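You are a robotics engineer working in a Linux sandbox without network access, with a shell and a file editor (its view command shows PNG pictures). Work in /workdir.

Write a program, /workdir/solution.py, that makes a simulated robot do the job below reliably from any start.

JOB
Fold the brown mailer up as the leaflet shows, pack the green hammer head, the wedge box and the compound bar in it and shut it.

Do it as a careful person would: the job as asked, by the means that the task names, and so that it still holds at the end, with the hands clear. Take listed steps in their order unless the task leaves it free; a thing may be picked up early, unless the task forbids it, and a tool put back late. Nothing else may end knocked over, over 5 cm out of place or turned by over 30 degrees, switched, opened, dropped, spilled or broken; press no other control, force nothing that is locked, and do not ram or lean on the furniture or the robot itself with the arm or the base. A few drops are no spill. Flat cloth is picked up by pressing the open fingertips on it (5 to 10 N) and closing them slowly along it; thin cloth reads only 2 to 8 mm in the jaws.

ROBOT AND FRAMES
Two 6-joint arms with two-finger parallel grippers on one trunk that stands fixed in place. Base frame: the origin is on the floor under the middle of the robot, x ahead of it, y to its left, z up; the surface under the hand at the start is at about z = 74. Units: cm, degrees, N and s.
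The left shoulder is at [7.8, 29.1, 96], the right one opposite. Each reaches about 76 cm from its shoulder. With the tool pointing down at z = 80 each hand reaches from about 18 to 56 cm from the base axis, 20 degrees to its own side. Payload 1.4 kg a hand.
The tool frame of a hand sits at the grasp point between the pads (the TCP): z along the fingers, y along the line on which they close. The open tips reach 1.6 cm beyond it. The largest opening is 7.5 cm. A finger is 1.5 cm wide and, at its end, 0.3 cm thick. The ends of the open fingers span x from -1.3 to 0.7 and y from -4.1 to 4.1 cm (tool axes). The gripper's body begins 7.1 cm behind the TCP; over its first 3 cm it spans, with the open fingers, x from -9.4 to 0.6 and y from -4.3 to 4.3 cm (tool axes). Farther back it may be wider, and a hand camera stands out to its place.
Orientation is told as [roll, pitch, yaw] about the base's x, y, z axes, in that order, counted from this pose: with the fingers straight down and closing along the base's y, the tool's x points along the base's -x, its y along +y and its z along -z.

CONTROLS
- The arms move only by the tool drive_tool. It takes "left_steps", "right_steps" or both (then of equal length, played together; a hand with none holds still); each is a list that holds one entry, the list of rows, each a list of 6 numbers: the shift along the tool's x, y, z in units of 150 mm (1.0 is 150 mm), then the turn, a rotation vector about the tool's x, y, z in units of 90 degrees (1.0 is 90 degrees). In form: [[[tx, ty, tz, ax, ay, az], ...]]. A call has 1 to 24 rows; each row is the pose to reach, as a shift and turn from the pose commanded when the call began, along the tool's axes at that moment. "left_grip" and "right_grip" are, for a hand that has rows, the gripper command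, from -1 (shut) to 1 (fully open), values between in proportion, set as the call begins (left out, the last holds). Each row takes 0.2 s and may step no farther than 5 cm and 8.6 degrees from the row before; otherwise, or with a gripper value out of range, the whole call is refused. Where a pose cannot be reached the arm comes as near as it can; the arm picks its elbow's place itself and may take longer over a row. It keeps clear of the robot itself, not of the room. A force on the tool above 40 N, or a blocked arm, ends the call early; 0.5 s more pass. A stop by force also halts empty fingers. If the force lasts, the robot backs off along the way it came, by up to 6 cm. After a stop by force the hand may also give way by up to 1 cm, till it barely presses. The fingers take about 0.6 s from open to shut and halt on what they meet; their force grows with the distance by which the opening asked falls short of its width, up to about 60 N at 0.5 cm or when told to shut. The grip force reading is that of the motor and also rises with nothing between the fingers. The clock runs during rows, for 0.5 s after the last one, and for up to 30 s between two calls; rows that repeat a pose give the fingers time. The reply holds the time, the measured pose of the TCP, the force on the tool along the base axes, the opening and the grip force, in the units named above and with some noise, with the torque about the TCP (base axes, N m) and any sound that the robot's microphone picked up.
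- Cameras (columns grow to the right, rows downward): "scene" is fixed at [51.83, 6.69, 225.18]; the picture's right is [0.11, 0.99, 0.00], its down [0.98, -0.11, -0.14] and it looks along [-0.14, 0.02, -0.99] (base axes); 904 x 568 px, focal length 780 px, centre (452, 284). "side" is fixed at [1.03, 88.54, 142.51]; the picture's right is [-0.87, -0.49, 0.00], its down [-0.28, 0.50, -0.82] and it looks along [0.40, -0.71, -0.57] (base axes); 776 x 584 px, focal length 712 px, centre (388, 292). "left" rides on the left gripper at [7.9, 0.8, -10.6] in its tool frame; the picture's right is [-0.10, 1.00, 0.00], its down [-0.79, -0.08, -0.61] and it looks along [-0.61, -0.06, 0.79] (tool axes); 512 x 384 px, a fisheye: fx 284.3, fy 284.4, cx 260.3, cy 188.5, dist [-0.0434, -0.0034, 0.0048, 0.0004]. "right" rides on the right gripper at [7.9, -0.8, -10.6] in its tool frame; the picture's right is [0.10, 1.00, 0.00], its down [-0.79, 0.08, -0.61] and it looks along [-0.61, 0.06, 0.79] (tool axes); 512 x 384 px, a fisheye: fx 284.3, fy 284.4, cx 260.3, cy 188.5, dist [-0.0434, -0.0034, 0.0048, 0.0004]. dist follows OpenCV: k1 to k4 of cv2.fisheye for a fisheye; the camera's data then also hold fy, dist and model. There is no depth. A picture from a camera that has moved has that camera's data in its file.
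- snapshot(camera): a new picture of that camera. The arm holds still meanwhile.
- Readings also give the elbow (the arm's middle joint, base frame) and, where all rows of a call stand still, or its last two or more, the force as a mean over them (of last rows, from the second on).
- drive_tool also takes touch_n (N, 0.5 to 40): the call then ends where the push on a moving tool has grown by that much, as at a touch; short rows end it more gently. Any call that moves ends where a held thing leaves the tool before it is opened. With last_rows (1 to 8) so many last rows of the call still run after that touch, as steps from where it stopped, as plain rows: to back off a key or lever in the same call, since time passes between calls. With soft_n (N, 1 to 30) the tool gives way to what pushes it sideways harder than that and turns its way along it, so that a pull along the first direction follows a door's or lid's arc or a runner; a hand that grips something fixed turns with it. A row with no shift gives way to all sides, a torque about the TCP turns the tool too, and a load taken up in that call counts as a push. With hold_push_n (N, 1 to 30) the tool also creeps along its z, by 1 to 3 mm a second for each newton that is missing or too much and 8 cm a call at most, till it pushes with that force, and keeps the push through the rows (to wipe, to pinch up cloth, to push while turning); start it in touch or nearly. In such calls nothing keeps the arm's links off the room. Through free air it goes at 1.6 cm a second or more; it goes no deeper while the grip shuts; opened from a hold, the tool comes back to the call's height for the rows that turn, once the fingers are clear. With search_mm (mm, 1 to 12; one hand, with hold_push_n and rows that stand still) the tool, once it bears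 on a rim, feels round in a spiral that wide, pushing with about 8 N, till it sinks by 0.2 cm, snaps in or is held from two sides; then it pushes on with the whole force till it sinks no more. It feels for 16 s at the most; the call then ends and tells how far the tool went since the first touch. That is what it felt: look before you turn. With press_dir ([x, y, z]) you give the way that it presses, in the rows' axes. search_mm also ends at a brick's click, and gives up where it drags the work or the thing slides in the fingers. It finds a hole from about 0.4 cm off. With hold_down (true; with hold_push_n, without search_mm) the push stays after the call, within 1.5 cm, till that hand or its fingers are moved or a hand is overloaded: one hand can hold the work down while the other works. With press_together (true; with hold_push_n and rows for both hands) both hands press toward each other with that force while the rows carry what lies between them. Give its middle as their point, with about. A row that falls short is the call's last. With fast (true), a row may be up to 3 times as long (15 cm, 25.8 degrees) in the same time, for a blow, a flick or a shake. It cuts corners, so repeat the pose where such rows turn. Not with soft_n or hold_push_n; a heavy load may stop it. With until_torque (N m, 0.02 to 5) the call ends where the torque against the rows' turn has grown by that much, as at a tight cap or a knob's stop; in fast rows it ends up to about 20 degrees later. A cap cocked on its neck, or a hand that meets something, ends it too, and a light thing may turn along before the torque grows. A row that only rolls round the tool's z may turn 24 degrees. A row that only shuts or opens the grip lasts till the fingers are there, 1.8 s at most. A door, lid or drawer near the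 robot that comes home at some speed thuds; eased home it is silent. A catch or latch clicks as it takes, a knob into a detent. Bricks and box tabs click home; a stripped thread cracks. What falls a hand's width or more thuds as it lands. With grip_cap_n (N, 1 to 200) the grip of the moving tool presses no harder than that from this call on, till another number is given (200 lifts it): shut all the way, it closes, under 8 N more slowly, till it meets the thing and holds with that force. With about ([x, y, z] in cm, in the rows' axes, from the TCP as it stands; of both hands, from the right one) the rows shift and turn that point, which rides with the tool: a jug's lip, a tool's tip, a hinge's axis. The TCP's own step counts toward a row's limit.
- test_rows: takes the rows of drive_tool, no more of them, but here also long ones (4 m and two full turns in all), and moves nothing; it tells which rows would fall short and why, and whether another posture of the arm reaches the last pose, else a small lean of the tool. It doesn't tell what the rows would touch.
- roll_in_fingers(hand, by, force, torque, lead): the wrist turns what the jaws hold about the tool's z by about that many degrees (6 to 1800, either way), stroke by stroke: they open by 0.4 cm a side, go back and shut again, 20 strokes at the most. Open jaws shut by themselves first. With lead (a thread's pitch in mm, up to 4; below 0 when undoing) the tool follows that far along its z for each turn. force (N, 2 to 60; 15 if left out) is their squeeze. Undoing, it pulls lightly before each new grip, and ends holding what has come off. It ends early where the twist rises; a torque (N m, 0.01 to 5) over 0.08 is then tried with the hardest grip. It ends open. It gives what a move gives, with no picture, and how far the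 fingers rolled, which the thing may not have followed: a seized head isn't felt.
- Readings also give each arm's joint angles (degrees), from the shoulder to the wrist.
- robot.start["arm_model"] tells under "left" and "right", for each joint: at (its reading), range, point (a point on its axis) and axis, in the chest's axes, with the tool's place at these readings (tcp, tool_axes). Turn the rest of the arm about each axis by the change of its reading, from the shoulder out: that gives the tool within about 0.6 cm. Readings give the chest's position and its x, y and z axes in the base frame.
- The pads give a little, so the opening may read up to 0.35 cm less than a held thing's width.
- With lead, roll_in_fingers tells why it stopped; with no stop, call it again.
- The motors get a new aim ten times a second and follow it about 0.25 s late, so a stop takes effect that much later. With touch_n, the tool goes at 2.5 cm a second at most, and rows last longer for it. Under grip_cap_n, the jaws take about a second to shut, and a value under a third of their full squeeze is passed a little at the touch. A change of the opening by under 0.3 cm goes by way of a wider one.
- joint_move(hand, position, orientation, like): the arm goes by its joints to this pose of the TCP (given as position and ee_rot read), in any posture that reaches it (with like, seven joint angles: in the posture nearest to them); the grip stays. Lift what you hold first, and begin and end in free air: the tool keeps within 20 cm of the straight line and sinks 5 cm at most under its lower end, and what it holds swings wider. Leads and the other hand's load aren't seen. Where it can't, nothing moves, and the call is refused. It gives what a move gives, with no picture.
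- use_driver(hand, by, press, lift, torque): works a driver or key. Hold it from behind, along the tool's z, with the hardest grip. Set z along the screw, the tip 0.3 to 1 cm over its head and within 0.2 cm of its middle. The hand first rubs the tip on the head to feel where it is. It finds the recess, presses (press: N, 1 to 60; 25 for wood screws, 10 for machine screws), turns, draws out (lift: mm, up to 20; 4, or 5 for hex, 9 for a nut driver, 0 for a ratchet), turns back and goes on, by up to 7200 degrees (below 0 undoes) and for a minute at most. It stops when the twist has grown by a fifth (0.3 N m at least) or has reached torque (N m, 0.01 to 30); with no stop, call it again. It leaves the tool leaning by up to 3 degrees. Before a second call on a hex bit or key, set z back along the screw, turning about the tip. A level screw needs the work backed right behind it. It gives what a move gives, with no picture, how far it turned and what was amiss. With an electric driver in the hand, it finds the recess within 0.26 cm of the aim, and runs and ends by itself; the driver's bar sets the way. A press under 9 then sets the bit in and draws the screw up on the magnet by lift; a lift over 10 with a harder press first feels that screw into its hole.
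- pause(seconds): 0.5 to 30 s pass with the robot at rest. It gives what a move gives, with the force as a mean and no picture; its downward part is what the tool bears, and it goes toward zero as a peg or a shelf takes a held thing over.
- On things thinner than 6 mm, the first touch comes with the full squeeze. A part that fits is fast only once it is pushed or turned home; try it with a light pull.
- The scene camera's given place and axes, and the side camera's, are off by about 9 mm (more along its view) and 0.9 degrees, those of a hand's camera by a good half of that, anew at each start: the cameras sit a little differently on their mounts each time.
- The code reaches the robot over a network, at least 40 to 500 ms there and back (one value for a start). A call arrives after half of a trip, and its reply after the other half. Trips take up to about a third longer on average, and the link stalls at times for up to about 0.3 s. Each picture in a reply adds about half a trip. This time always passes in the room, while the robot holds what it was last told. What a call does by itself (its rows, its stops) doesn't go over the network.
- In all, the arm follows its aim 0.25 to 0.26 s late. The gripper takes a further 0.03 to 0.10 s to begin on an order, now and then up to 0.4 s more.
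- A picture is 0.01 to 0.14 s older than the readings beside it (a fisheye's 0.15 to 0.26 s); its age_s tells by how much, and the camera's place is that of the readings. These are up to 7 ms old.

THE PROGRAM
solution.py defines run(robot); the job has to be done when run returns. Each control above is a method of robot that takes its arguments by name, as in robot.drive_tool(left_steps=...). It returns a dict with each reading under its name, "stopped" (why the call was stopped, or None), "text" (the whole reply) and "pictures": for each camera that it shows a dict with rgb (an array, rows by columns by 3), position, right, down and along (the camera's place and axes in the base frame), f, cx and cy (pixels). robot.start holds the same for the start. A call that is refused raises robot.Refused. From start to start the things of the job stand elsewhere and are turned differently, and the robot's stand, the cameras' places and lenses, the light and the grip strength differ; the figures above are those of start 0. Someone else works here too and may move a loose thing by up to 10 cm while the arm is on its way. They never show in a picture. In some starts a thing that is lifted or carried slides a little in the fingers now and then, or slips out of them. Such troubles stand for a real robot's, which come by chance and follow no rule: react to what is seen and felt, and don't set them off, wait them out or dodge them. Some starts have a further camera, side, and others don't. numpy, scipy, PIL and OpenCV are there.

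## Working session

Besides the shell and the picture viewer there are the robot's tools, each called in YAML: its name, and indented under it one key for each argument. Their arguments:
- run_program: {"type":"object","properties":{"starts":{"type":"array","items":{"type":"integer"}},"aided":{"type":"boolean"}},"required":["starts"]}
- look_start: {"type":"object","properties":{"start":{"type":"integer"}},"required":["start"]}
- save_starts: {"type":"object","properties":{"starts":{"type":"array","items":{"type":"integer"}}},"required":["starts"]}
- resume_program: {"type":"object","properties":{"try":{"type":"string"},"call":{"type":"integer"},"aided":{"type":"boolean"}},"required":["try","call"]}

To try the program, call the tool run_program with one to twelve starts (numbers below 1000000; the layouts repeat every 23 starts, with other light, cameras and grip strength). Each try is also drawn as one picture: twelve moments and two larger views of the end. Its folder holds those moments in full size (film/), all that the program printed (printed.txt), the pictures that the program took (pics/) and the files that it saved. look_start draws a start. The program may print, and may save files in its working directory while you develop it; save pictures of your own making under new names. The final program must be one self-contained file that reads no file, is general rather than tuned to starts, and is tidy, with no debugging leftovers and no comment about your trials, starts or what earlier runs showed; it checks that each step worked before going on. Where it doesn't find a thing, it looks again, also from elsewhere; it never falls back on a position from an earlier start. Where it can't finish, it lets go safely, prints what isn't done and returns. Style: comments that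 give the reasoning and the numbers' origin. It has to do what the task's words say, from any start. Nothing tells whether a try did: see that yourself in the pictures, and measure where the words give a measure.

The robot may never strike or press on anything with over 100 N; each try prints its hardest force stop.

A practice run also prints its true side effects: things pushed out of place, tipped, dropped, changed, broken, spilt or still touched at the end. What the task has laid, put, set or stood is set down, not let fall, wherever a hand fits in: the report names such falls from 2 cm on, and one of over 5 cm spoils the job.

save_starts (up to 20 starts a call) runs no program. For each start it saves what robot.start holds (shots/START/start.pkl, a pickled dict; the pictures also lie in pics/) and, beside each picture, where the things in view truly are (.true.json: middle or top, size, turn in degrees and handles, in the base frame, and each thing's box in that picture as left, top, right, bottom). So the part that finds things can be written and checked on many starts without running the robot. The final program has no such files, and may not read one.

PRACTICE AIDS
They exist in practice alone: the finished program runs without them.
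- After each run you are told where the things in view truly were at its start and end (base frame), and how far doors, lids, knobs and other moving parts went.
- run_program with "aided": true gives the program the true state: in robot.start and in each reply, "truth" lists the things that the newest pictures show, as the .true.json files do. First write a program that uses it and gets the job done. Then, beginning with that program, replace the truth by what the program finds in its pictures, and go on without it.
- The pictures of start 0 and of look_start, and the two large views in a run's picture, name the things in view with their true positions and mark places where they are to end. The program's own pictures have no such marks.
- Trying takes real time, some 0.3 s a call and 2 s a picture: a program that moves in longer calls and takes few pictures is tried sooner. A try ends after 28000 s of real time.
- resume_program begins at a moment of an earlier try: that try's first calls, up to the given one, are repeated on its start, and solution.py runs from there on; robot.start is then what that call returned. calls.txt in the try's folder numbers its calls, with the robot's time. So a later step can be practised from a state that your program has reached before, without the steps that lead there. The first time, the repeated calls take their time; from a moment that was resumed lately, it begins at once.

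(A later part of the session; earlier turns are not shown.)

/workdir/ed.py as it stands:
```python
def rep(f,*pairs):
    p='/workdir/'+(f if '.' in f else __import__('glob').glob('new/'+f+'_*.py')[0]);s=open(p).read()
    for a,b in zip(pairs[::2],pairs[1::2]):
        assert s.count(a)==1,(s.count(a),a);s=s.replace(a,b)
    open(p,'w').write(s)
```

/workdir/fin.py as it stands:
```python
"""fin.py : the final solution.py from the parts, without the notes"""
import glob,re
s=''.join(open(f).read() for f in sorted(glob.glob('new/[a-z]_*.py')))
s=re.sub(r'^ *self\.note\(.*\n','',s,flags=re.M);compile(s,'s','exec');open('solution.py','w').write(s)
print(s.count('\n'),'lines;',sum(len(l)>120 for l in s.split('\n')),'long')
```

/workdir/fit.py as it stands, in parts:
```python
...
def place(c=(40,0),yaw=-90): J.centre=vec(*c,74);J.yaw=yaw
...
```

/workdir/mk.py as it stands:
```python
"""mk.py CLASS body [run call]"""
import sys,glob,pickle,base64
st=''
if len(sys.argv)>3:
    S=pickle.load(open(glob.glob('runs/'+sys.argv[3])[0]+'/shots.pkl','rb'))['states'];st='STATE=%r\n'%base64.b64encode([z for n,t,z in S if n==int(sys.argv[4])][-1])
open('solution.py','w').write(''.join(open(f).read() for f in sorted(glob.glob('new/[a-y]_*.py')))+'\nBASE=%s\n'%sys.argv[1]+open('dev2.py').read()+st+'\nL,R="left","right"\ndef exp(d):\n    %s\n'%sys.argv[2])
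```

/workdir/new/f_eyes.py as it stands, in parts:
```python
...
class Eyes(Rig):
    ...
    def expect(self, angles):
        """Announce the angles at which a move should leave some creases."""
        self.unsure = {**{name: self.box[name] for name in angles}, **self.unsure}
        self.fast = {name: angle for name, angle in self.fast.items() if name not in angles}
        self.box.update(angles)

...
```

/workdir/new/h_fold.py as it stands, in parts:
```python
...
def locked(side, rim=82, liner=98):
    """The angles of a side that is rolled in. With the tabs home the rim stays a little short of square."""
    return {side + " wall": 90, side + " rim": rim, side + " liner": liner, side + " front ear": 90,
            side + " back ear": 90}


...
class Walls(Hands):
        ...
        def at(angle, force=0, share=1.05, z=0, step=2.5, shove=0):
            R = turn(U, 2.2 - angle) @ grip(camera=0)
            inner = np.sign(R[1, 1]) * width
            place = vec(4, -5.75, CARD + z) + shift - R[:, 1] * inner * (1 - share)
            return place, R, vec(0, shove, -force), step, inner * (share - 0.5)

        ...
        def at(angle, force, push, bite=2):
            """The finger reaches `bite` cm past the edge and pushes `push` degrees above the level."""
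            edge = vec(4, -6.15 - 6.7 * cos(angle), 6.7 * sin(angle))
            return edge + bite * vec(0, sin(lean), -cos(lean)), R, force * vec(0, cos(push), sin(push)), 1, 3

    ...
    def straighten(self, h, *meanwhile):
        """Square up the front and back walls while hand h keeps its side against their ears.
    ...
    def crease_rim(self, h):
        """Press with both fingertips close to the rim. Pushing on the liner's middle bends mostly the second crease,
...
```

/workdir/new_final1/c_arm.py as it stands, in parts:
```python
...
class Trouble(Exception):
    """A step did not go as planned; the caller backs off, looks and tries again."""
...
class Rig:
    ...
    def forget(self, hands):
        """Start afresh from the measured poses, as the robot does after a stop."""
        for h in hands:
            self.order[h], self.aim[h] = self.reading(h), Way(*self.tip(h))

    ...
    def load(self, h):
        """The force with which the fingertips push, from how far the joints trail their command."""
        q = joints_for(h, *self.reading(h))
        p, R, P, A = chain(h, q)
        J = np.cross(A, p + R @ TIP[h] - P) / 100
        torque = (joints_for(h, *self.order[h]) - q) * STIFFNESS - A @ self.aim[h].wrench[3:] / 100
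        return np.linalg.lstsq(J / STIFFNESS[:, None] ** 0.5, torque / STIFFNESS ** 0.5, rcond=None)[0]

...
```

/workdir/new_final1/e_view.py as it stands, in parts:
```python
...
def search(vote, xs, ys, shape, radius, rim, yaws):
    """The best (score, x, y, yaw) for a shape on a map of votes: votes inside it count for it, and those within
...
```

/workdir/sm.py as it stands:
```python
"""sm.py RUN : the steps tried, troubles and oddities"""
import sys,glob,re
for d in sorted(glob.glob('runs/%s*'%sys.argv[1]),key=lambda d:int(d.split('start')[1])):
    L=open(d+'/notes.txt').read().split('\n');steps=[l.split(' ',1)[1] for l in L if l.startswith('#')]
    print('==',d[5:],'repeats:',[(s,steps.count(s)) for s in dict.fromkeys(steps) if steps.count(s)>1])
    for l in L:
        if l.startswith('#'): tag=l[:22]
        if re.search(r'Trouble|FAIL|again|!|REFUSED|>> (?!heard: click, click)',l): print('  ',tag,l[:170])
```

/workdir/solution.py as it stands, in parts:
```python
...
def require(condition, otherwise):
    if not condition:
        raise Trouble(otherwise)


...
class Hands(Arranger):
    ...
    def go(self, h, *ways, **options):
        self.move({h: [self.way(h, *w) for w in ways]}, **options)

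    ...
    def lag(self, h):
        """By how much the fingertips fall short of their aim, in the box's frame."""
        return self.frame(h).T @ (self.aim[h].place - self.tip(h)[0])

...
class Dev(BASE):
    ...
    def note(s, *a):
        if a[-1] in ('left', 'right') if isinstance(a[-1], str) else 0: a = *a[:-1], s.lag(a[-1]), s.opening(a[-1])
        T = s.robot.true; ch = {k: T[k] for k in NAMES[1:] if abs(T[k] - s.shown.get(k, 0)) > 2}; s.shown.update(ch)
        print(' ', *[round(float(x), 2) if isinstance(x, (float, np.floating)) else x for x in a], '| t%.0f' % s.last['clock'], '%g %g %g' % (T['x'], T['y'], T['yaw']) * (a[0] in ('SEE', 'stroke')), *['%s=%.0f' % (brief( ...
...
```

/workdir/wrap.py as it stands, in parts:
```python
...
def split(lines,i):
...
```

```bash
cd /workdir && python3 - <<'EOF'
import pickle
L=pickle.load(open('runs/088_start10/log.pkl','rb'))
for i,(n,kw,r) in enumerate(L):
    if 501<r.get('clock',0)<512: print(i,n,r['clock'],{k:(round(v,2) if 'steps' not in k else len(v[0])) for k,v in kw.items() if n=='drive_tool'}, r.get('left_gripper_width'), r.get('left_grip_force'), r['left_ft_force'], r['right_ft_force'], r['left_position'], r['right_position'], r['left_joint angles'])
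EOF
grep -h "  shut \[" runs/07*/notes.txt runs/08*/notes.txt | sed 's/|.*//' | awk '{print $NF}' | sort -n | uniq -c | tr '\n' ' '
```

```text
439 drive_tool 501.5 {'left_steps': 1, 'left_grip': 0.28} 4.84 1.4 [2.0, -1.4, 0.2] [-2.9, -2.7, 17.9] [35.62, 9.14, 78.77] [31.37, -6.6, 78.08] [33.5, 22.6, 0.0, 126.8, 7.1, 95.3, 36.4]
440 drive_tool 502.9 {'left_steps': 1, 'left_grip': 0.07} 4.04 1.1 [0.3, -0.5, 2.5] [-2.5, -2.1, 17.0] [35.21, 9.16, 77.43] [31.37, -6.6, 78.08] [35.5, 26.0, 0.0, 124.4, 9.5, 99.0, 36.6]
441 drive_tool 503.7 {'left_steps': 1, 'left_grip': 0.07} 4.06 1.0 [-1.3, -0.7, -0.9] [-2.1, -1.5, 16.9] [35.31, 9.12, 77.38] [31.37, -6.6, 78.08] [36.1, 26.5, 0.0, 123.6, 10.3, 100.3, 36.5]
442 drive_tool 505.6 {'left_steps': 6, 'grip_cap_n': 200, 'left_grip': -0.79} 2.04 57.2 [-2.0, 3.2, 6.7] [-1.1, -2.6, 16.0] [35.41, 9.13, 77.35] [31.39, -6.6, 78.07] [36.2, 27.1, 0.0, 122.3, 11.9, 100.8, 36.6]
443 drive_tool 506.5 {'left_steps': 1} 1.92 56.7 [-3.3, 3.6, 7.7] [-1.2, -2.9, 16.0] [35.42, 9.14, 77.35] [31.4, -6.6, 78.07] [36.2, 27.1, 0.0, 122.3, 12.0, 100.8, 36.6]
444 drive_tool 508.2 {'left_steps': 6, 'grip_cap_n': 200, 'left_grip': 0.6} 6.0 0.1 [-0.2, 0.3, 0.3] [-1.4, -2.6, 16.8] [35.51, 9.27, 77.49] [31.39, -6.6, 78.08] [35.9, 26.9, 0.0, 122.2, 12.2, 100.6, 36.3]
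445 joint_move 509.4 {} 6.01 0.9 [-0.3, -4.0, 0.3] [0.7, 1.7, 0.7] [36.26, 10.48, 79.53] [31.99, -4.86, 78.86] [30.3, 24.8, 0.0, 119.4, 18.0, 91.7, 28.7]
446 drive_tool 510.2 {'left_steps': 1} 6.01 0.7 [-0.1, -1.5, -1.0] [0.2, 2.2, 0.5] [36.17, 11.13, 79.39] [31.92, -5.14, 78.74] [29.6, 24.7, 0.0, 119.5, 18.8, 92.2, 28.9]
      2 0.21       2 0.23       1 0.8       6 0.81       4 0.82       5 0.83      16 0.84       9 0.85       9 0.86       5 0.87       1 0.88       1 0.89       2 0.9       4 0.91       2 0.92       1 0.93       1 0.94       1 1.57       1 2.04       1 4.19       1 4.26       2 4.3 
```

```bash
cd /workdir && python3 - <<'EOF'
import pickle,numpy as np
np.set_printoptions(precision=3,suppress=True)
L=pickle.load(open('runs/088_start10/log.pkl','rb'))
for i in (442,443,444):
    n,kw,r=L[i]; print(np.array(kw['left_steps'][0])*[15,15,15,90,90,90]); print([l for l in r['text'].split('\n') if not l.startswith(('left_','right_','chest'))], r['left_ee_rot'])
EOF
grep -h "can't take that pose" runs/*/notes.txt | cut -c1-220 | tail
```

```text
[[ 0.499 -0.     0.657 -2.653  0.566  1.198]
 [-0.393 -0.357  0.637 -1.359 -1.209  0.554]
 [-1.317 -0.452  0.467 -0.231 -2.955  0.01 ]
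 [-1.317 -0.452  0.467 -0.231 -2.955  0.01 ]
 [-1.317 -0.452  0.467 -0.231 -2.955  0.01 ]
 [-1.317 -0.452  0.467 -0.231 -2.955  0.01 ]]
['clock: 505.6', "left joints allow a turn about the tool's z of: [160.0, -80.0]"] [-3.0, -21.2, 2.7]
[[0. 0. 0. 0. 0. 0.]]
['clock: 506.5', "left joints allow a turn about the tool's z of: [160.0, -80.0]"] [-3.0, -21.2, 2.7]
[[ 0.     0.     0.     0.     0.     0.   ]
 [ 0.     0.     0.     0.     0.     0.   ]
 [-0.889 -0.032 -2.059  0.002 -0.004 -0.001]
 [-1.778 -0.064 -4.119  0.004 -0.007 -0.002]
 [-2.668 -0.095 -6.18   0.006 -0.01  -0.003]
 [-3.558 -0.127 -8.242  0.007 -0.013 -0.003]]
['clock: 508.2', "left hand out of reach, approached as far as the arm can: row 1 (row 1: the arm can't take that pose from this posture; short by 0.0 cm and 3.0 degrees)", "left joints allow a turn about the tool's z of: [80.0, -80.0]"] [-3.0, -21.2, 2.7]
   >> left hand out of reach, approached as far as the arm can: row 1 (row 1: the arm can't take that pose from this posture; short by 0.0 cm and 3.0 degrees)
```

```bash
cd /workdir && cat > /tmp/e1.py <<'EOF'
from ed import rep
rep('h', '''                self.crease_rim(h)''', '''                self.straighten(h)
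                self.crease_rim(h)''', 'locked(h, 85, 8)', 'locked(h, 42, 10)',
'''        self.straighten(h, at(14), at(10))
''','''        self.expect({h + " rim": 85})
        self.straighten(h, at(14), at(10))
''',
'''        Walls that lean out by over 5 degrees tip their ears up, and the rim jams on them. So the other hand props
        the back wall up, `meanwhile` hand h closes the rim over that ear, and then the front wall is taken again.
        Once the other side is locked, it holds the walls by itself."""''',
'''        Walls that lean out by over 5 degrees tip their ears up, and the rim jams on them. The side's pressure holds
        the ears by friction, so the other hand is free to prop the back wall up and take the front wall again. Hand h
        passes the waypoints `meanwhile` with the prop in place. A locked other side holds the walls by itself."""''')
rep('c', '''                # A row in passing may fall short''', '''                if stuck := re.search(r"(\\w+) hand out of reach.*can't take that pose", self.last["text"]):
                    self.forget([stuck[1]])
                    raise Trouble("the arm cannot go on from its posture")
                # A row in passing may fall short''')
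EOF
PYTHONPATH=. python3 /tmp/e1.py; 
python3 mk.py Folder "d.prepare(); d.erect()"
```

```text
(no output)
```

run_program:
  starts: [4004,10,22,3003,9009]
  aided: true

```text
start 4004: the program ran to its end; ended at 555 s after 534 calls; force stops 0; side effects: none; picture: runs/089_start4004/film.png
truly, at the start (base frame, cm): brown mailer middle [44.7, 27.4, 74.1], turned 124.0 degrees; green hammer head middle [39.2, 56.4, 75.1], turned 12.0 degrees; brown mailer inside top [44.3, 27.2, 74.3], turned 124.0 degrees; wedge box middle [36.9, -20.6, 74.9], turned -179.0 degrees; compound bar middle [56.5, -10.0, 74.9], turned 89.0 degrees; brown mailer right back ear middle [29.8, 32.8, 74.1], turned to 0.0 degrees (shut 90.0, open 0.0); brown mailer right lid wing middle [22.4, 26.6, 74.1], turned to 0.0 degrees (shut 90.0, open 0.0); brown mailer right outer wall middle [37.0, 38.8, 74.1], turned to 0.0 degrees (shut 90.0, open 0.0); brown mailer right wall top middle [35.0, 41.8, 74.1], turned to 0.0 degrees (shut 90.0, open 0.0); brown mailer back wall middle [36.7, 22.1, 74.1], turned to -0.0 degrees (shut 90.0, open 0.0); brown mailer right inner wall middle [33.0, 44.8, 74.1], turned to 0.0 degrees (shut 90.0, open 0.0); brown mailer left lid wing middle [35.5, 7.1, 74.1], turned to 0.0 degrees (shut 90.0, open 0.0); brown mailer lid middle [29.0, 16.9, 74.1], turned to -0.0 degrees (shut 90.0, open 0.0); brown mailer tuck flap middle [21.5, 11.9, 74.1], turned to -0.0 degrees (shut 90.0, open 0.0); brown mailer right front ear middle [45.3, 43.2, 74.1], turned to -0.0 degrees (shut 90.0, open 0.0); brown mailer left back ear middle [44.0, 11.6, 74.1], turned to 0.0 degrees (shut 90.0, open 0.0)
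truly, at the end (base frame, cm): brown mailer middle [38.3, -0.6, 74.1], turned -90.0 degrees; green hammer head middle [39.2, 56.4, 75.1], turned 12.0 degrees; brown mailer inside top [38.7, -0.6, 74.3], turned -90.0 degrees; wedge box middle [40.6, -40.3, 74.9], turned 163.0 degrees; compound bar middle [52.8, -40.1, 74.9], turned -13.0 degrees; brown mailer right lid wing middle [45.3, -12.3, 86.9], turned to 0.1 degrees (shut 90.0, open 0.0); brown mailer left lid wing middle [45.3, 11.1, 86.9], turned to 1.3 degrees (shut 90.0, open 0.0); brown mailer right wall top middle [38.3, -10.6, 80.9], turned to 80.4 degrees (shut 90.0, open 0.0); brown mailer left wall top middle [38.3, 9.4, 80.9], turned to 80.7 degrees (shut 90.0, open 0.0); brown mailer right outer wall middle [38.3, -10.9, 77.5], turned to 89.6 degrees (shut 90.0, open 0.0); brown mailer right inner wall middle [38.3, -10.2, 77.7], turned to 98.9 degrees (shut 90.0, open 0.0); brown mailer right back ear middle [41.9, -10.6, 77.6], turned to 89.5 degrees (shut 90.0, open 0.0); brown mailer left outer wall middle [38.3, 9.8, 77.5], turned to 89.6 degrees (shut 90.0, open 0.0); brown mailer left inner wall middle [38.3, 9.1, 77.7], turned to 98.6 degrees (shut 90.0, open 0.0); brown mailer left back ear middle [42.0, 9.4, 77.6], turned to 89.5 degrees (shut 90.0, open 0.0); brown mailer tuck flap middle [46.0, -0.6, 95.8], turned to 0.5 degrees (shut 90.0, open 0.0)
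truly, parts that move: brown mailer right back ear turns from 90 (shut) to 0 (open) degrees: 0 at the start, -8.4 to 144.9 on the way, 89.5 at the end; brown mailer right lid wing turns from 90 (shut) to 0 (open) degrees: 0 at the start, 0 to 0.2 on the way, 0.1 at the end; brown mailer right outer wall turns from 90 (shut) to 0 (open) degrees: 0 at the start, 0 to 90.5 on the way, 89.6 at the end; brown mailer right wall top turns from 90 (shut) to 0 (open) degrees: 0 at the start, -0.1 to 99.1 on the way, 80.4 at the end; brown mailer back wall turns from 90 (shut) to 0 (open) degrees: -0 at the start, -0.1 to 141 on the way, 85.8 at the end; brown mailer right inner wall turns from 90 (shut) to 0 (open) degrees: 0 at the start, 0 to 105.9 on the way, 98.9 at the end; brown mailer left lid wing turns from 90 (shut) to 0 (open) degrees: 0 at the start, -0.1 to 1.5 on the way, 1.3 at the end; brown mailer lid turns from 90 (shut) to 0 (open) degrees: -0 at the start, -0 to 8.8 on the way, 0.1 at the end
  SEE 69 0.94 | t555 38.3 -0.6 -90 Lbe=90 Lw=90

start 10: the program ran to its end; ended at 560 s after 497 calls; force stops 0; side effects: none; picture: runs/089_start10/film.png
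truly, at the start (base frame, cm): brown mailer middle [45.4, -4.0, 74.1], turned -86.0 degrees; green hammer head middle [52.4, 30.5, 75.1], turned -176.0 degrees; brown mailer inside top [45.8, -4.0, 74.3], turned -86.0 degrees; wedge box middle [43.5, -36.4, 74.9], turned -125.0 degrees; compound bar middle [70.1, -34.7, 74.9], turned -15.0 degrees; brown mailer right front ear middle [37.0, -17.4, 74.1], turned to -0.0 degrees (shut 90.0, open 0.0); brown mailer right inner wall middle [47.0, -25.0, 74.1], turned to 0.0 degrees (shut 90.0, open 0.0); brown mailer right wall top middle [46.7, -21.4, 74.1], turned to 0.0 degrees (shut 90.0, open 0.0); brown mailer right outer wall middle [46.5, -17.7, 74.1], turned to 0.0 degrees (shut 90.0, open 0.0); brown mailer front wall middle [36.0, -4.7, 74.1], turned to 0.0 degrees (shut 90.0, open 0.0); brown mailer right back ear middle [55.7, -16.0, 74.1], turned to 0.0 degrees (shut 90.0, open 0.0); brown mailer back wall middle [54.9, -3.3, 74.1], turned to -0.0 degrees (shut 90.0, open 0.0); brown mailer right lid wing middle [65.2, -14.3, 74.1], turned to 0.0 degrees (shut 90.0, open 0.0); brown mailer left inner wall middle [43.9, 16.9, 74.1], turned to 0.0 degrees (shut 90.0, open 0.0); brown mailer left front ear middle [35.1, 8.0, 74.1], turned to -0.0 degrees (shut 90.0, open 0.0); brown mailer left wall top middle [44.1, 13.3, 74.1], turned to 0.0 degrees (shut 90.0, open 0.0)
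truly, at the end (base frame, cm): brown mailer middle [37.7, 0.8, 74.1], turned -88.0 degrees; green hammer head middle [54.9, 37.1, 75.1], turned -170.0 degrees; brown mailer inside top [38.1, 0.8, 74.3], turned -88.0 degrees; wedge box middle [40.3, -46.3, 74.9], turned 155.0 degrees; compound bar middle [52.3, -46.3, 74.9], turned -20.0 degrees; brown mailer left lid wing middle [44.5, 12.8, 86.9], turned to 1.2 degrees (shut 90.0, open 0.0); brown mailer right lid wing middle [45.4, -10.6, 86.9], turned to 0.3 degrees (shut 90.0, open 0.0); brown mailer left wall top middle [37.3, 10.8, 80.9], turned to 79.9 degrees (shut 90.0, open 0.0); brown mailer right wall top middle [38.0, -9.2, 80.9], turned to 80.5 degrees (shut 90.0, open 0.0); brown mailer left outer wall middle [37.3, 11.1, 77.5], turned to 89.6 degrees (shut 90.0, open 0.0); brown mailer left inner wall middle [37.3, 10.4, 77.7], turned to 99.3 degrees (shut 90.0, open 0.0); brown mailer left back ear middle [41.0, 10.9, 77.6], turned to 89.5 degrees (shut 90.0, open 0.0); brown mailer right outer wall middle [38.1, -9.5, 77.5], turned to 89.6 degrees (shut 90.0, open 0.0); brown mailer right inner wall middle [38.0, -8.8, 77.7], turned to 98.8 degrees (shut 90.0, open 0.0); brown mailer right back ear middle [41.7, -9.1, 77.6], turned to 89.5 degrees (shut 90.0, open 0.0); brown mailer tuck flap middle [45.7, 1.1, 95.7], turned to 0.5 degrees (shut 90.0, open 0.0)
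truly, parts that move: brown mailer right front ear turns from 90 (shut) to 0 (open) degrees: -0 at the start, -5.2 to 150.1 on the way, 89.5 at the end; brown mailer right inner wall turns from 90 (shut) to 0 (open) degrees: 0 at the start, 0 to 109.3 on the way, 98.8 at the end; brown mailer right wall top turns from 90 (shut) to 0 (open) degrees: 0 at the start, -0.1 to 100.4 on the way, 80.5 at the end; brown mailer right outer wall turns from 90 (shut) to 0 (open) degrees: 0 at the start, 0 to 90.4 on the way, 89.6 at the end; brown mailer front wall turns from 90 (shut) to 0 (open) degrees: 0 at the start, 0 to 140.1 on the way, 87.3 at the end; brown mailer right back ear turns from 90 (shut) to 0 (open) degrees: 0 at the start, -10.3 to 140.6 on the way, 89.5 at the end; brown mailer back wall turns from 90 (shut) to 0 (open) degrees: -0 at the start, -0.1 to 141.7 on the way, 84.8 at the end; brown mailer right lid wing turns from 90 (shut) to 0 (open) degrees: 0 at the start, 0 to 0.4 on the way, 0.3 at the end
  SEE 64 0.91 | t559 37.7 0.8 -88 Lbe=90 Lw=90

start 22: the program ran to its end; ended at 518 s after 477 calls; force stops 0; side effects: none; picture: runs/089_start22/film.png
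truly, at the start (base frame, cm): brown mailer middle [32.6, 18.2, 74.1], turned -125.0 degrees; green hammer head middle [46.8, 49.6, 75.1], turned -29.0 degrees; brown mailer inside top [32.9, 18.0, 74.3], turned -125.0 degrees; wedge box middle [27.3, -20.2, 74.9], turned -135.0 degrees; compound bar middle [56.7, -9.2, 74.9], turned -151.0 degrees; brown mailer left front ear middle [32.1, 34.0, 74.1], turned to -0.0 degrees (shut 90.0, open 0.0); brown mailer left wall top middle [42.5, 32.5, 74.1], turned to 0.0 degrees (shut 90.0, open 0.0); brown mailer left outer wall middle [40.4, 29.5, 74.1], turned to 0.0 degrees (shut 90.0, open 0.0); brown mailer right inner wall middle [20.6, 0.9, 74.1], turned to 0.0 degrees (shut 90.0, open 0.0); brown mailer right back ear middle [33.0, 2.4, 74.1], turned to 0.0 degrees (shut 90.0, open 0.0); brown mailer right wall top middle [22.7, 3.9, 74.1], turned to 0.0 degrees (shut 90.0, open 0.0); brown mailer left inner wall middle [44.5, 35.5, 74.1], turned to 0.0 degrees (shut 90.0, open 0.0); brown mailer right outer wall middle [24.8, 6.9, 74.1], turned to 0.0 degrees (shut 90.0, open 0.0); brown mailer right lid wing middle [41.5, -2.2, 74.1], turned to 0.0 degrees (shut 90.0, open 0.0); brown mailer front wall middle [24.8, 23.6, 74.1], turned to 0.0 degrees (shut 90.0, open 0.0); brown mailer left back ear middle [47.5, 23.4, 74.1], turned to 0.0 degrees (shut 90.0, open 0.0)
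truly, at the end (base frame, cm): brown mailer middle [37.6, 0.2, 74.1], turned -89.0 degrees; green hammer head middle [46.8, 49.6, 75.1], turned -29.0 degrees; brown mailer inside top [38.0, 0.2, 74.3], turned -89.0 degrees; wedge box middle [40.2, -39.8, 74.9], turned 166.0 degrees; compound bar middle [52.2, -39.6, 74.9], turned 168.0 degrees; brown mailer right lid wing middle [44.6, -11.4, 86.9], turned to 0.3 degrees (shut 90.0, open 0.0); brown mailer left lid wing middle [44.3, 12.0, 86.9], turned to 1.3 degrees (shut 90.0, open 0.0); brown mailer right wall top middle [37.7, -9.8, 80.9], turned to 80.2 degrees (shut 90.0, open 0.0); brown mailer left wall top middle [37.5, 10.2, 80.9], turned to 80.1 degrees (shut 90.0, open 0.0); brown mailer right outer wall middle [37.7, -10.1, 77.5], turned to 89.6 degrees (shut 90.0, open 0.0); brown mailer right inner wall middle [37.7, -9.4, 77.7], turned to 99.1 degrees (shut 90.0, open 0.0); brown mailer left outer wall middle [37.5, 10.6, 77.5], turned to 89.6 degrees (shut 90.0, open 0.0); brown mailer left inner wall middle [37.5, 9.8, 77.7], turned to 99.2 degrees (shut 90.0, open 0.0); brown mailer right back ear middle [41.3, -9.8, 77.5], turned to 89.5 degrees (shut 90.0, open 0.0); brown mailer left back ear middle [41.1, 10.3, 77.5], turned to 89.5 degrees (shut 90.0, open 0.0); brown mailer tuck flap middle [44.9, 0.3, 95.8], turned to 0.5 degrees (shut 90.0, open 0.0)
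truly, parts that move: brown mailer left front ear turns from 90 (shut) to 0 (open) degrees: -0 at the start, -3.7 to 150.5 on the way, 89.5 at the end; brown mailer left wall top turns from 90 (shut) to 0 (open) degrees: 0 at the start, -0.2 to 98.1 on the way, 80.1 at the end; brown mailer left outer wall turns from 90 (shut) to 0 (open) degrees: 0 at the start, -0.1 to 90.4 on the way, 89.6 at the end; brown mailer right inner wall turns from 90 (shut) to 0 (open) degrees: 0 at the start, 0 to 101.7 on the way, 99.1 at the end; brown mailer right back ear turns from 90 (shut) to 0 (open) degrees: 0 at the start, -9.6 to 144 on the way, 89.5 at the end; brown mailer right wall top turns from 90 (shut) to 0 (open) degrees: 0 at the start, -0.1 to 99.3 on the way, 80.2 at the end; brown mailer left inner wall turns from 90 (shut) to 0 (open) degrees: 0 at the start, 0 to 100.3 on the way, 99.2 at the end; brown mailer right outer wall turns from 90 (shut) to 0 (open) degrees: 0 at the start, 0 to 90.4 on the way, 89.6 at the end
  SEE 62 0.95 | t517 37.6 0.2 -89 Lbe=90 Lw=90

start 3003: the program ran to its end; ended at 487 s after 460 calls; force stops 0; side effects: none; picture: runs/089_start3003/film.png
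truly, at the start (base frame, cm): brown mailer middle [38.8, -6.9, 74.1], turned -86.0 degrees; green hammer head middle [44.2, 27.2, 75.1], turned -168.0 degrees; brown mailer inside top [39.2, -6.9, 74.3], turned -86.0 degrees; wedge box middle [50.4, -40.8, 74.9], turned 160.0 degrees; compound bar middle [60.4, -31.4, 74.9], turned -178.0 degrees; brown mailer left front ear middle [28.6, 5.2, 74.1], turned to -0.0 degrees (shut 90.0, open 0.0); brown mailer front wall middle [29.3, -7.5, 74.1], turned to 0.0 degrees (shut 90.0, open 0.0); brown mailer left outer wall middle [37.9, 6.7, 74.1], turned to 0.0 degrees (shut 90.0, open 0.0); brown mailer left wall top middle [37.7, 10.4, 74.1], turned to 0.0 degrees (shut 90.0, open 0.0); brown mailer left inner wall middle [37.5, 14.0, 74.1], turned to 0.0 degrees (shut 90.0, open 0.0); brown mailer left back ear middle [47.3, 6.4, 74.1], turned to 0.0 degrees (shut 90.0, open 0.0); brown mailer right front ear middle [30.2, -20.3, 74.1], turned to -0.0 degrees (shut 90.0, open 0.0); brown mailer back wall middle [48.3, -6.4, 74.1], turned to -0.0 degrees (shut 90.0, open 0.0); brown mailer right outer wall middle [39.6, -20.6, 74.1], turned to 0.0 degrees (shut 90.0, open 0.0); brown mailer right wall top middle [39.9, -24.3, 74.1], turned to 0.0 degrees (shut 90.0, open 0.0); brown mailer left lid wing middle [56.9, 5.9, 74.1], turned to 0.0 degrees (shut 90.0, open 0.0)
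truly, at the end (base frame, cm): brown mailer middle [36.9, -0.2, 74.1], turned -91.0 degrees; green hammer head middle [38.1, 45.4, 75.1], turned -65.0 degrees; brown mailer inside top [37.3, -0.2, 74.3], turned -91.0 degrees; wedge box middle [50.4, -40.8, 74.9], turned 160.0 degrees; compound bar middle [38.7, -46.7, 74.9], turned 154.0 degrees; brown mailer right lid wing middle [43.9, -12.0, 86.9], turned to 0.3 degrees (shut 90.0, open 0.0); brown mailer left lid wing middle [44.3, 11.4, 86.9], turned to 1.3 degrees (shut 90.0, open 0.0); brown mailer right wall top middle [36.7, -10.2, 80.9], turned to 80.5 degrees (shut 90.0, open 0.0); brown mailer left wall top middle [37.1, 9.8, 80.9], turned to 80.6 degrees (shut 90.0, open 0.0); brown mailer right outer wall middle [36.7, -10.5, 77.5], turned to 89.6 degrees (shut 90.0, open 0.0); brown mailer left outer wall middle [37.1, 10.2, 77.5], turned to 89.6 degrees (shut 90.0, open 0.0); brown mailer right inner wall middle [36.7, -9.8, 77.7], turned to 98.8 degrees (shut 90.0, open 0.0); brown mailer left inner wall middle [37.1, 9.5, 77.7], turned to 98.7 degrees (shut 90.0, open 0.0); brown mailer right back ear middle [40.4, -10.3, 77.6], turned to 89.5 degrees (shut 90.0, open 0.0); brown mailer left back ear middle [40.8, 9.8, 77.6], turned to 89.5 degrees (shut 90.0, open 0.0); brown mailer tuck flap middle [44.9, -0.3, 95.7], turned to 0.4 degrees (shut 90.0, open 0.0)
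truly, parts that move: brown mailer left front ear turns from 90 (shut) to 0 (open) degrees: -0 at the start, -4 to 151.6 on the way, 89.5 at the end; brown mailer front wall turns from 90 (shut) to 0 (open) degrees: 0 at the start, 0 to 139.8 on the way, 87.2 at the end; brown mailer left outer wall turns from 90 (shut) to 0 (open) degrees: 0 at the start, -0.1 to 90.4 on the way, 89.6 at the end; brown mailer left wall top turns from 90 (shut) to 0 (open) degrees: 0 at the start, -0.1 to 93.4 on the way, 80.6 at the end; brown mailer left inner wall turns from 90 (shut) to 0 (open) degrees: 0 at the start, 0 to 105.3 on the way, 98.7 at the end; brown mailer left back ear turns from 90 (shut) to 0 (open) degrees: 0 at the start, -10.6 to 142.9 on the way, 89.5 at the end; brown mailer right front ear turns from 90 (shut) to 0 (open) degrees: -0 at the start, -4 to 149.5 on the way, 89.5 at the end; brown mailer back wall turns from 90 (shut) to 0 (open) degrees: -0 at the start, -0.1 to 142 on the way, 84.9 at the end
  SEE 59 0.95 | t486 36.9 -0.2 -91 Lbe=90 Lw=90

start 9009: the program ran to its end; ended at 683 s after 475 calls; force stops 0; side effects: none; picture: runs/089_start9009/film.png
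truly, at the start (base frame, cm): brown mailer middle [36.6, -7.8, 74.1], turned -101.0 degrees; green hammer head middle [31.5, 29.5, 75.1], turned 26.0 degrees; brown mailer inside top [37.0, -7.9, 74.3], turned -101.0 degrees; wedge box middle [47.1, -33.7, 74.9], turned 126.0 degrees; compound bar middle [34.7, -41.2, 74.9], turned -51.0 degrees; brown mailer left front ear middle [29.8, 6.5, 74.1], turned to -0.0 degrees (shut 90.0, open 0.0); brown mailer front wall middle [27.3, -6.0, 74.1], turned to 0.0 degrees (shut 90.0, open 0.0); brown mailer left outer wall middle [39.2, 5.6, 74.1], turned to 0.0 degrees (shut 90.0, open 0.0); brown mailer left wall top middle [39.9, 9.2, 74.1], turned to 0.0 degrees (shut 90.0, open 0.0); brown mailer right wall top middle [33.4, -24.9, 74.1], turned to 0.0 degrees (shut 90.0, open 0.0); brown mailer right outer wall middle [34.0, -21.3, 74.1], turned to 0.0 degrees (shut 90.0, open 0.0); brown mailer right inner wall middle [32.7, -28.5, 74.1], turned to 0.0 degrees (shut 90.0, open 0.0); brown mailer right front ear middle [25.0, -18.6, 74.1], turned to -0.0 degrees (shut 90.0, open 0.0); brown mailer left inner wall middle [40.6, 12.8, 74.1], turned to 0.0 degrees (shut 90.0, open 0.0); brown mailer right back ear middle [43.4, -22.1, 74.1], turned to 0.0 degrees (shut 90.0, open 0.0); brown mailer left back ear middle [48.2, 2.9, 74.1], turned to 0.0 degrees (shut 90.0, open 0.0)
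truly, at the end (base frame, cm): brown mailer middle [38.7, -0.5, 74.1], turned -90.0 degrees; green hammer head middle [39.7, 46.3, 75.1], turned 115.0 degrees; brown mailer inside top [39.1, -0.5, 74.3], turned -90.0 degrees; wedge box middle [45.4, -46.0, 74.9], turned 156.0 degrees; compound bar middle [34.7, -41.2, 74.9], turned -51.0 degrees; brown mailer right lid wing middle [45.8, -12.3, 86.9], turned to 0.2 degrees (shut 90.0, open 0.0); brown mailer left lid wing middle [45.8, 11.1, 86.9], turned to 1.3 degrees (shut 90.0, open 0.0); brown mailer right wall top middle [38.6, -10.6, 80.9], turned to 80.4 degrees (shut 90.0, open 0.0); brown mailer left wall top middle [38.7, 9.5, 80.9], turned to 80.0 degrees (shut 90.0, open 0.0); brown mailer right outer wall middle [38.6, -10.9, 77.5], turned to 89.6 degrees (shut 90.0, open 0.0); brown mailer right inner wall middle [38.6, -10.2, 77.7], turned to 98.9 degrees (shut 90.0, open 0.0); brown mailer right back ear middle [42.3, -10.6, 77.6], turned to 89.5 degrees (shut 90.0, open 0.0); brown mailer left outer wall middle [38.7, 9.8, 77.5], turned to 89.6 degrees (shut 90.0, open 0.0); brown mailer left inner wall middle [38.7, 9.1, 77.7], turned to 99.3 degrees (shut 90.0, open 0.0); brown mailer left back ear middle [42.4, 9.5, 77.6], turned to 89.5 degrees (shut 90.0, open 0.0); brown mailer tuck flap middle [46.5, -0.6, 95.8], turned to 0.5 degrees (shut 90.0, open 0.0)
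truly, parts that move: brown mailer left front ear turns from 90 (shut) to 0 (open) degrees: -0 at the start, -3.5 to 151.2 on the way, 89.5 at the end; brown mailer front wall turns from 90 (shut) to 0 (open) degrees: 0 at the start, 0 to 139.3 on the way, 87.9 at the end; brown mailer left outer wall turns from 90 (shut) to 0 (open) degrees: 0 at the start, -0.1 to 90.4 on the way, 89.6 at the end; brown mailer left wall top turns from 90 (shut) to 0 (open) degrees: 0 at the start, -0.2 to 95.4 on the way, 80 at the end; brown mailer right wall top turns from 90 (shut) to 0 (open) degrees: 0 at the start, -0.2 to 99.2 on the way, 80.4 at the end; brown mailer right outer wall turns from 90 (shut) to 0 (open) degrees: 0 at the start, 0 to 90.4 on the way, 89.6 at the end; brown mailer right inner wall turns from 90 (shut) to 0 (open) degrees: 0 at the start, 0 to 106.8 on the way, 98.9 at the end; brown mailer right front ear turns from 90 (shut) to 0 (open) degrees: -0 at the start, -3.5 to 149.2 on the way, 89.5 at the end
  SEE 62 0.97 | t680 38.7 -0.5 -90 Lbe=90 Lw=90
```

```bash
cd /workdir; python3 sm.py 089 | grep -v " SEE "; for f in runs/089*/notes.txt; do echo $f; awk '/lock_side/{p=1} /pack /{p=0} p' $f | grep -E "^#|crease 18|click|pressed|Rr=|Lr=|rim " | cut -c1-130; done
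```

```text
== 089_start10 repeats: [('lock_side', 3)]
   #50 set_aside green ha Trouble with the step 'clear the green hammer head away': the fingers closed to 0.0 cm on the green hammer head.
== 089_start22 repeats: [('lock_side', 2)]
== 089_start3003 repeats: [('lock_side', 2)]
== 089_start4004 repeats: [('set_aside wedge box', 2), ('lock_side', 2)]
   #56 set_aside wedge bo Trouble with the step 'clear the wedge box away': the fingers closed to 0.0 cm on the wedge box.
== 089_start9009 repeats: [('lock_side', 2)]
runs/089_start10/notes.txt
#349 lock_side
  SEE 55 0.91 !Lfe 74.4 | t419 37.7 0.9 -88 fr=81 ba=84 Rfe=90 Rbe=90 Rw=90 Rr=43 Rl=10
  SEE 56 0.93 !Rr 85.0 !Rl 12.8 | t447 37.6 1.1 -87 fr=86 ba=90 Rr=97 Rl=6
  crease 18 [-0.2  0.5  0.4] 1.36 | t457 
  pressed 8 [-0.1  0.9 -0.5] 0.91 | t470 
   >> heard: click, click
  pressed 14 [-0.   1.  -0.3] 0.97 | t470 
#419 lock_side
  SEE 58 0.92 | t482 37.8 1 -88 Rr=80
  crease 18 [0.4 0.8 1.2] 1.35 | t512 
  pressed 8 [-0.1  0.9 -0.1] 0.21 | t523 
#469 lock_side
   >> heard: click, click
  SEE 63 0.86 | t554 37.7 0.8 -88 Lfe=90 Lr=80 Ll=99
runs/089_start22/notes.txt
#353 lock_side
  SEE 56 0.96 | t407 38.2 2.2 -88 fr=81 ba=87 Rfe=90 Rbe=90 Rw=90 Rr=39 Rl=9
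  SEE 57 0.92 !Rr 78.3 !Rl 12.5 | t434 38 2.5 -86 fr=84 ba=89 Rr=84 Rl=2
  crease 18 [-0.8  0.8  0.4] 1.41 | t444 
  pressed 8 [-0.3  1.1 -0.2] 0.87 | t455 
  pressed 14 [-0.2  1.2 -0.1] 0.87 | t456 
   >> heard: click, click
  pressed 20 [-0.3  1.4  0.2] 0.87 | t457 
#423 lock_side
  SEE 59 0.96 | t468 38 2.4 -85 Rr=80
  crease 18 [-0.2  0.5  0.3] 1.34 | t496 
   >> heard: click, click
  SEE 61 0.94 | t511 37.6 0.2 -90 ba=87 Lfe=90 Lr=80 Ll=99
runs/089_start3003/notes.txt
#335 lock_side
  SEE 53 0.89 !Rr 130.6 | t379 36.9 1.1 -88 fr=81 ba=85 Rfe=90 Rbe=90 Rw=90 Rr=45 Rl=10
  SEE 54 0.94 !Rl 9.3 | t405 37 2.1 -86 fr=84 ba=91 Rr=80 Rl=3
  crease 18 [-0.6  0.4  0. ] 1.4 | t415 
   >> heard: click, click
  pressed 8 [-0.   0.8 -0.4] 0.93 | t426 
#404 lock_side
  crease 18 [-0.7  0.5  0.1] 1.47 | t466 
   >> heard: click, click
  pressed 8 [-0.   0.8 -0.3] 0.93 | t476 
  SEE 58 0.92 | t480 36.8 -0.7 -91 Lfe=90 Lr=81 Ll=99
runs/089_start4004/notes.txt
#400 lock_side
  SEE 62 0.88 | t440 38.4 1 -88 fr=81 ba=83 Rfe=90 Rbe=90 Rw=90 Rr=46 Rl=10
  SEE 63 0.96 !Rr 73.2 !Rl 9.5 | t466 38.3 1.9 -86 fr=84 ba=90 Rr=79 Rl=3
  crease 18 [-0.8  0.7  0.4] 1.4 | t475 
  pressed 8 [-0.1  1.1 -0.2] 0.85 | t486 
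  pressed 14 [-0.1  1.1 -0.1] 0.85 | t487 
  pressed 20 [-0.2  1.3  0.1] 0.85 | t488 
  on rim [ 0.  -0.1 -0.1] 0.0 | t497 
   >> heard: click, click
  rim 8 [-0.2 -0.1  0.2] 0.0 | t498 
#478 lock_side
  crease 18 [0.  0.6 0.4] 1.36 | t534 
   >> heard: click, click
  pressed 8 [ 0.   0.8 -0.3] 0.95 | t545 
  SEE 68 0.97 | t550 38.3 -0.6 -90 ba=86 Lfe=90 Lr=81 Ll=99
runs/089_start9009/notes.txt
#349 lock_side
  SEE 56 0.93 | t532 38.7 1.1 -89 fr=81 ba=86 Rfe=90 Rbe=90 Rw=90 Rr=44 Rl=10
  SEE 57 0.94 !Rr 74.3 !Rl 10.7 | t566 38.8 2.1 -87 fr=84 ba=90 Rr=81 Rl=2
  crease 18 [-0.7  0.8  0.3] 1.43 | t580 
  pressed 8 [-0.2  1.  -0.3] 0.91 | t594 
   >> heard: click, click
  pressed 14 [-0.2  1.1 -0.2] 0.92 | t595 
#418 lock_side
  crease 18 [-0.2  0.8  0.4] 1.39 | t650 
  pressed 8 [ 0.1  1.1 -0.3] 0.87 | t665 
   >> heard: click, click
  pressed 14 [ 0.1  1.1 -0.1] 0.88 | t666 
  SEE 61 0.94 | t672 38.7 -0.6 -90 Lfe=90 Lr=80 Ll=99
```

```bash
cd /workdir && awk '/#419/{p=1} p' runs/089_start10/notes.txt | cut -c1-150; grep -h -E "crease (7|14|18)" runs/08[789]*/notes.txt | sed 's/|.*//' | tr -d '[]' | awk '{printf "%s %5.1f %5.1f%s", $2, $3, $5, ($2==18?"\n":"   | ")}' | sort -k2 -n
```

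```text
#419 lock_side
  SEE 58 0.92 | t482 37.8 1 -88 Rr=80
  SEE 59 0.81 | t490 38 1 -87
  under [-0.1  0.1  0.2] 0.02 | t496 
  up [ 0.4  0.2 -0.1] 6.78 | t503 
  half [-0.1  0.2  0.2] 6.76 | t506 
  narrow [-0.7  0.4  0.8] 2.49 | t507 
  narrow [-0.7  0.4  0.7] 1.39 | t509 
  crease 7 [ 0.1  0.3 -0. ] 1.38 | t510 
  crease 14 [0.1 0.4 0.3] 1.38 | t511 
  crease 18 [0.4 0.8 1.2] 1.35 | t512 
  parted [1.1 1.1 1.3] 2.8 | t513 
  back [0.3 0.8 1.1] 2.81 | t514 
  level [-3.4  0.8  1.7] 6.06 | t516 
  128 [-0.6  1.4  1.2] 4.78 | t518 
  down [-0.8  1.2  0.8] 3.99 | t520 
  shut [-0.2  0.9 -0.1] 0.78 | t522 
  pressed 8 [-0.1  0.9 -0.1] 0.21 | t523 
  SEE 60 0.89 !Lfe 89.5 !Lbe 89.5 | t528 37.6 0.8 -88 Lw=19
  SEE 61 0.89 !Lfe 89.4 !Lbe 89.5 | t528 37.6 0.8 -88
#469 lock_side
  SEE 62 0.89 !Lfe 89.4 !Lbe 87.5 | t531 37.6 0.8 -88
  up [-0.   0.1  0.1] 7.46 | t539 
  caught [ 0.1  0.  -0.3] 4.77 | t542 
  128 [-0.1  0.6  0.6] 4.78 | t544 
  down [-0.5  1.   0.6] 3.99 | t547 
   >> heard: click, click
  shut [-0.   0.9 -0.4] 0.93 | t548 
  SEE 63 0.86 | t554 37.7 0.8 -88 Lfe=90 Lr=80 Ll=99
  SEE 64 0.91 | t559 37.7 0.8 -88 Lbe=90 Lw=90
7  -1.0  -0.2   | 14  -0.7   0.1   | 18  -0.8   0.4
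7  -0.9  -0.1   | 14  -0.8   0.2   | 18  -0.7   0.3
7  -0.9  -0.3   | 14  -0.7   0.3   | 18  -0.7   0.4
7  -0.8  -0.2   | 14  -0.7   0.3   | 18  -0.8   0.4
7  -0.8  -0.2   | 14  -0.7  -0.0   | 18  -0.8   0.0
7  -0.8  -0.4   | 14  -0.4   0.1   | 18  -0.5   0.3
7  -0.7  -0.2   | 14  -0.7   0.0   | 18  -0.7   0.1
7  -0.7  -0.5   | 14  -0.5  -0.0   | 18  -0.6   0.0
7  -0.5  -0.4   | 14  -0.5   0.1   | 18  -0.5   0.2
7  -0.4  -0.4   | 14  -0.5   0.2   | 18  -0.5   0.3
7  -0.4  -0.4   | 14  -0.5  -0.1   | 18  -0.5   0.1
7  -0.3   0.0   | 14  -0.2   0.2   | 18  -0.2   0.4
7  -0.3  -0.0   | 14  -0.2   0.3   | 18  -0.2   0.4
7  -0.3  -0.4   | 14  -0.2   0.3   | 18  -0.2   0.4
7  -0.2   0.1   | 14  -0.1   0.3   | 18  -0.2   0.4
7  -0.2   0.1   | 14  -0.2   0.2   | 18  -0.2   0.3
7  -0.2  -0.1   | 14  -0.1   0.5   | 18  -0.1   0.6
7  -0.2  -0.7   | 14  -0.2  -0.1   | 18  -0.2  -0.1
7  -0.1  -0.0   | 14  -0.1   0.3   | 18  -0.1   0.4
7  -0.1  -0.1   | 14   0.0   0.2   | 18   0.0   0.3
7  -0.1  -0.1   | 14  -0.1   0.2   | 18  -0.1   0.3
7  -0.1  -0.6   | 14  -0.1   0.0   | 18  -0.1   0.1
7  -0.0  -0.0   | 14   0.1   0.2   | 18   0.0   0.4
7   0.1  -0.0   | 14   0.1   0.3   | 18   0.4   1.2
```

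```bash
cd /workdir && cat > /tmp/e1.py <<'EOF'
from ed import rep
rep('h', '''        for force in (14, 18):
            self.go(h, at(force))
            self.note("crease", force, h)
''', '''        self.go(h, at(12))
        self.note("crease 14", h)
        # A quarter over the first crease's yield, by the lever that the finger really has; more would bend the second.
        self.go(h, at(26 / np.clip(1.72 + self.lag(h)[0], 1.45, 2.2)))
        self.note("crease 18", h)
''', '''            """The outer finger, 1 cm inside the rim, where 13 N make the first crease yield."""''', '''            """The outer finger, 1.72 cm inside the first crease."""''')
EOF
PYTHONPATH=. python3 /tmp/e1.py; python3 fin.py; cp solution.py final2.py; rm -rf new_final2; cp -r new new_final2; awk 'length>120' solution.py | head; wc -l solution.py; grep -n "def straighten" -A128 solution.py | cut -d- -f2- | sed -n 1,135p; python3 -m pyflakes solution.py 2>&1 | head
```

```text
2070 lines; 1 long
        """Whether a side stays rolled in by itself; one whose tabs have not caught springs back by 40 and 70 degrees."""
2070 solution.py
1663:    def straighten(self, h, *meanwhile):
        """Square up the front and back walls while hand h keeps its side against their ears.

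        Walls that lean out by over 5 degrees tip their ears up, and the rim jams on them. The side's pressure holds
        the ears by friction, so the other hand is free to prop the back wall up and take the front wall again. Hand h
        passes the waypoints `meanwhile` with the prop in place. A locked other side holds the walls by itself."""
        holder = OTHER[h]
        if self.fast.get(holder + " liner"):
            return
        self.sprung = 82
        self.let_go(89)
        self.prop(holder)
        for way in meanwhile:
            self.go(h, way)
        self.unprop(holder)
        self.see(h)
        self.take_front(holder)
        self.move({holder: [self.pinch(holder, 89, 10, 10)]})

    def crease_rim(self, h):
        """Press with both fingertips close to the rim. Pushing on the liner's middle bends mostly the second crease,
        but the tabs only reach the floor if the first one is square too."""

        def at(force, lean=10, width=1.4):
            """The outer finger, 1.72 cm inside the first crease."""
            return (8.6, -1, 7.1), grip(lean) @ turn(V, -25), vec(-2.5, 0, -force), 1, -width / 2

        def level(width):
            place, _, *rest = self.on_side(90, 80, width, 0.7)
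            return place, at(0, -3)[1], *rest

        for roll, width in ((60, 2.5), (64, 1.4)):
            self.go(h, self.on_side(90, roll, width), width=width)
        self.go(h, at(7, 18))
        self.expect({h + " rim": 85})
        self.straighten(h, at(14), at(10))
        self.go(h, at(12))
        # A quarter over the first crease's yield, by the lever that the finger really has; more would bend the second.
        self.go(h, at(26 / np.clip(1.72 + self.lag(h)[0], 1.45, 2.2)))
        # The inner finger takes the liner over before the jaws part; an outer one that still bore would drag the wall.
        self.go(h, at(8, 0, 2.8), width=2.8)
        self.go(h, level(2.8))
        self.go(h, level(6), self.on_side(90, 95, 6), width=6)

    def roll_in(self, h, first):
        """Push the liner down into the box while the outer finger closes in behind the wall."""
        at = self.on_side
        self.trace(h, *[at(90, angle, 4.8) for angle in stages(first, 128, 11)], width=4.8)
        self.trace(h, at(90, 143, 4), at(90, 150, 4), width=4)

    def latch(self, h):
        """Pinch wall, ears and liner together (three layers, 0.85 cm) and drag the liner down until both tabs click."""
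        at = self.on_side
        self.expect(locked(h))
        self.go(h, at(90, 160, 2.8), at(90, 170, 1.8), at(90, 180, 1), width=0.8, grip_cap_n=200, rest=3)
        place, R = self.aim[h][:2]
        for squeeze, force in ((10, 8), (10, 14), (14, 20)):
            if self.clicks < 2 and 0.6 < self.opening(h) < 1.4:
                self.move({h: [Way(place - 0.2 * UP, R, np.r_[-force * UP, ZERO])]}, width=0, grip_cap_n=squeeze)
        self.move({h: [Way(place, R)]})
        self.move({h: [Way(place, R), Way(place, R), Way(place + 9 * UP, R)]}, width=6, grip_cap_n=200)

    def press_rim(self, h):
        """Press on the rim of a side that stands rolled in but has not clicked."""

        def at(height, force=0, step=2.5):
            return (8.4, -0.5, height), grip(64, 0, 0, 8), -force * UP, step

        self.fly(h, *at(12))
        self.go(h, at(8.5), at(7.3, step=0.4), width=0, grip_cap_n=200)
        for force in (8, 14, 20, 26):
            if self.clicks < 2:
                self.go(h, at(7.3, force))
        self.go(h, at(7.3), at(12))

    def loose_sides(self):
        return [h for h in ("right", "left") if not self.fast.get(h + " liner")]

    def roll(self, h):
        return self.box[h + " rim"] + self.box[h + " liner"]

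    def stands(self, h):
        """Whether a side stays rolled in by itself; one whose tabs have not caught springs back by 40 and 70 degrees."""
        return self.box[h + " wall"] > 80 and self.roll(h) > 160

    def lock_side(self):
        """Lock one side, going on from the state that it is in. A side that still lies flat goes first: once locked
        it holds the walls, which helps one that has sprung open."""
        h = min(self.loose_sides(), key=lambda side: self.box[side + " wall"] > 15)
        self.anchor(OTHER[h], 38, -SIGN[h] / 2, -90)
        wall, roll = self.box[h + " wall"], self.roll(h)
        self.clicks = 0
        if not self.stands(h):
            if roll < 50:
                self.expect(locked(h, 42, 10))
                self.raise_side(h, wall, roll)
                self.straighten(h)
                self.crease_rim(h)
            else:
                self.expect(locked(h, 45, 70))
                self.catch_side(h, max(wall, 20))
            self.roll_in(h, 95 if roll < 50 else 110)
            self.latch(h)
            self.park(h)
        if self.clicks < 2:
            self.see()
            if not self.stands(h):
                return
            # A side that stands square and gives no further under 26 N is home, even if its clicks went unheard.
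            self.press_rim(h)
            self.park(h)
        self.sprung = 86
        self.fast.update(locked(h))


class Lid(Walls):
    """Folds the wings and the tuck flap and shuts the lid."""

    def on_lid(self, lid, u, s, out=0):
        """The point s cm up the lid and `out` cm outside it, with the lid `lid` degrees from upright."""
        return vec(u, 6.15, 6.85) + turn(U, lid) @ (0, out, s)

    def lean(self):
        """The lid's angle from upright. A lean of the back wall counts 1.55 times, (6.7 + 12) / 12, at the lid's
        end."""
        return self.box["lid"] + 1.55 * (self.box["back"] - 90)

    def swing_wing(self, h, to=105):
        """Pinch a wing and turn it forward about its crease as far as the wrist goes; it springs back to about 55."""
python3.13: No module named pyflakes
```

```bash
cd /workdir && cat > /tmp/e1.py <<'EOF'
from ed import rep
rep('h', '''one whose tabs have not caught springs back by 40 and 70 degrees."""''', '''unless its tabs have caught, the wall springs back to 50."""''',
'''                self.note("rim", force, h)
''', '''                self.note("rim", force, h)
                require(self.lag(h)[2] < 1.3, "the side gives way under the fingers")
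''')
EOF
PYTHONPATH=. python3 /tmp/e1.py; python3 fin.py; cp solution.py final2.py; rm -rf new_final2; cp -r new new_final2
```

```text
2071 lines; 0 long
```

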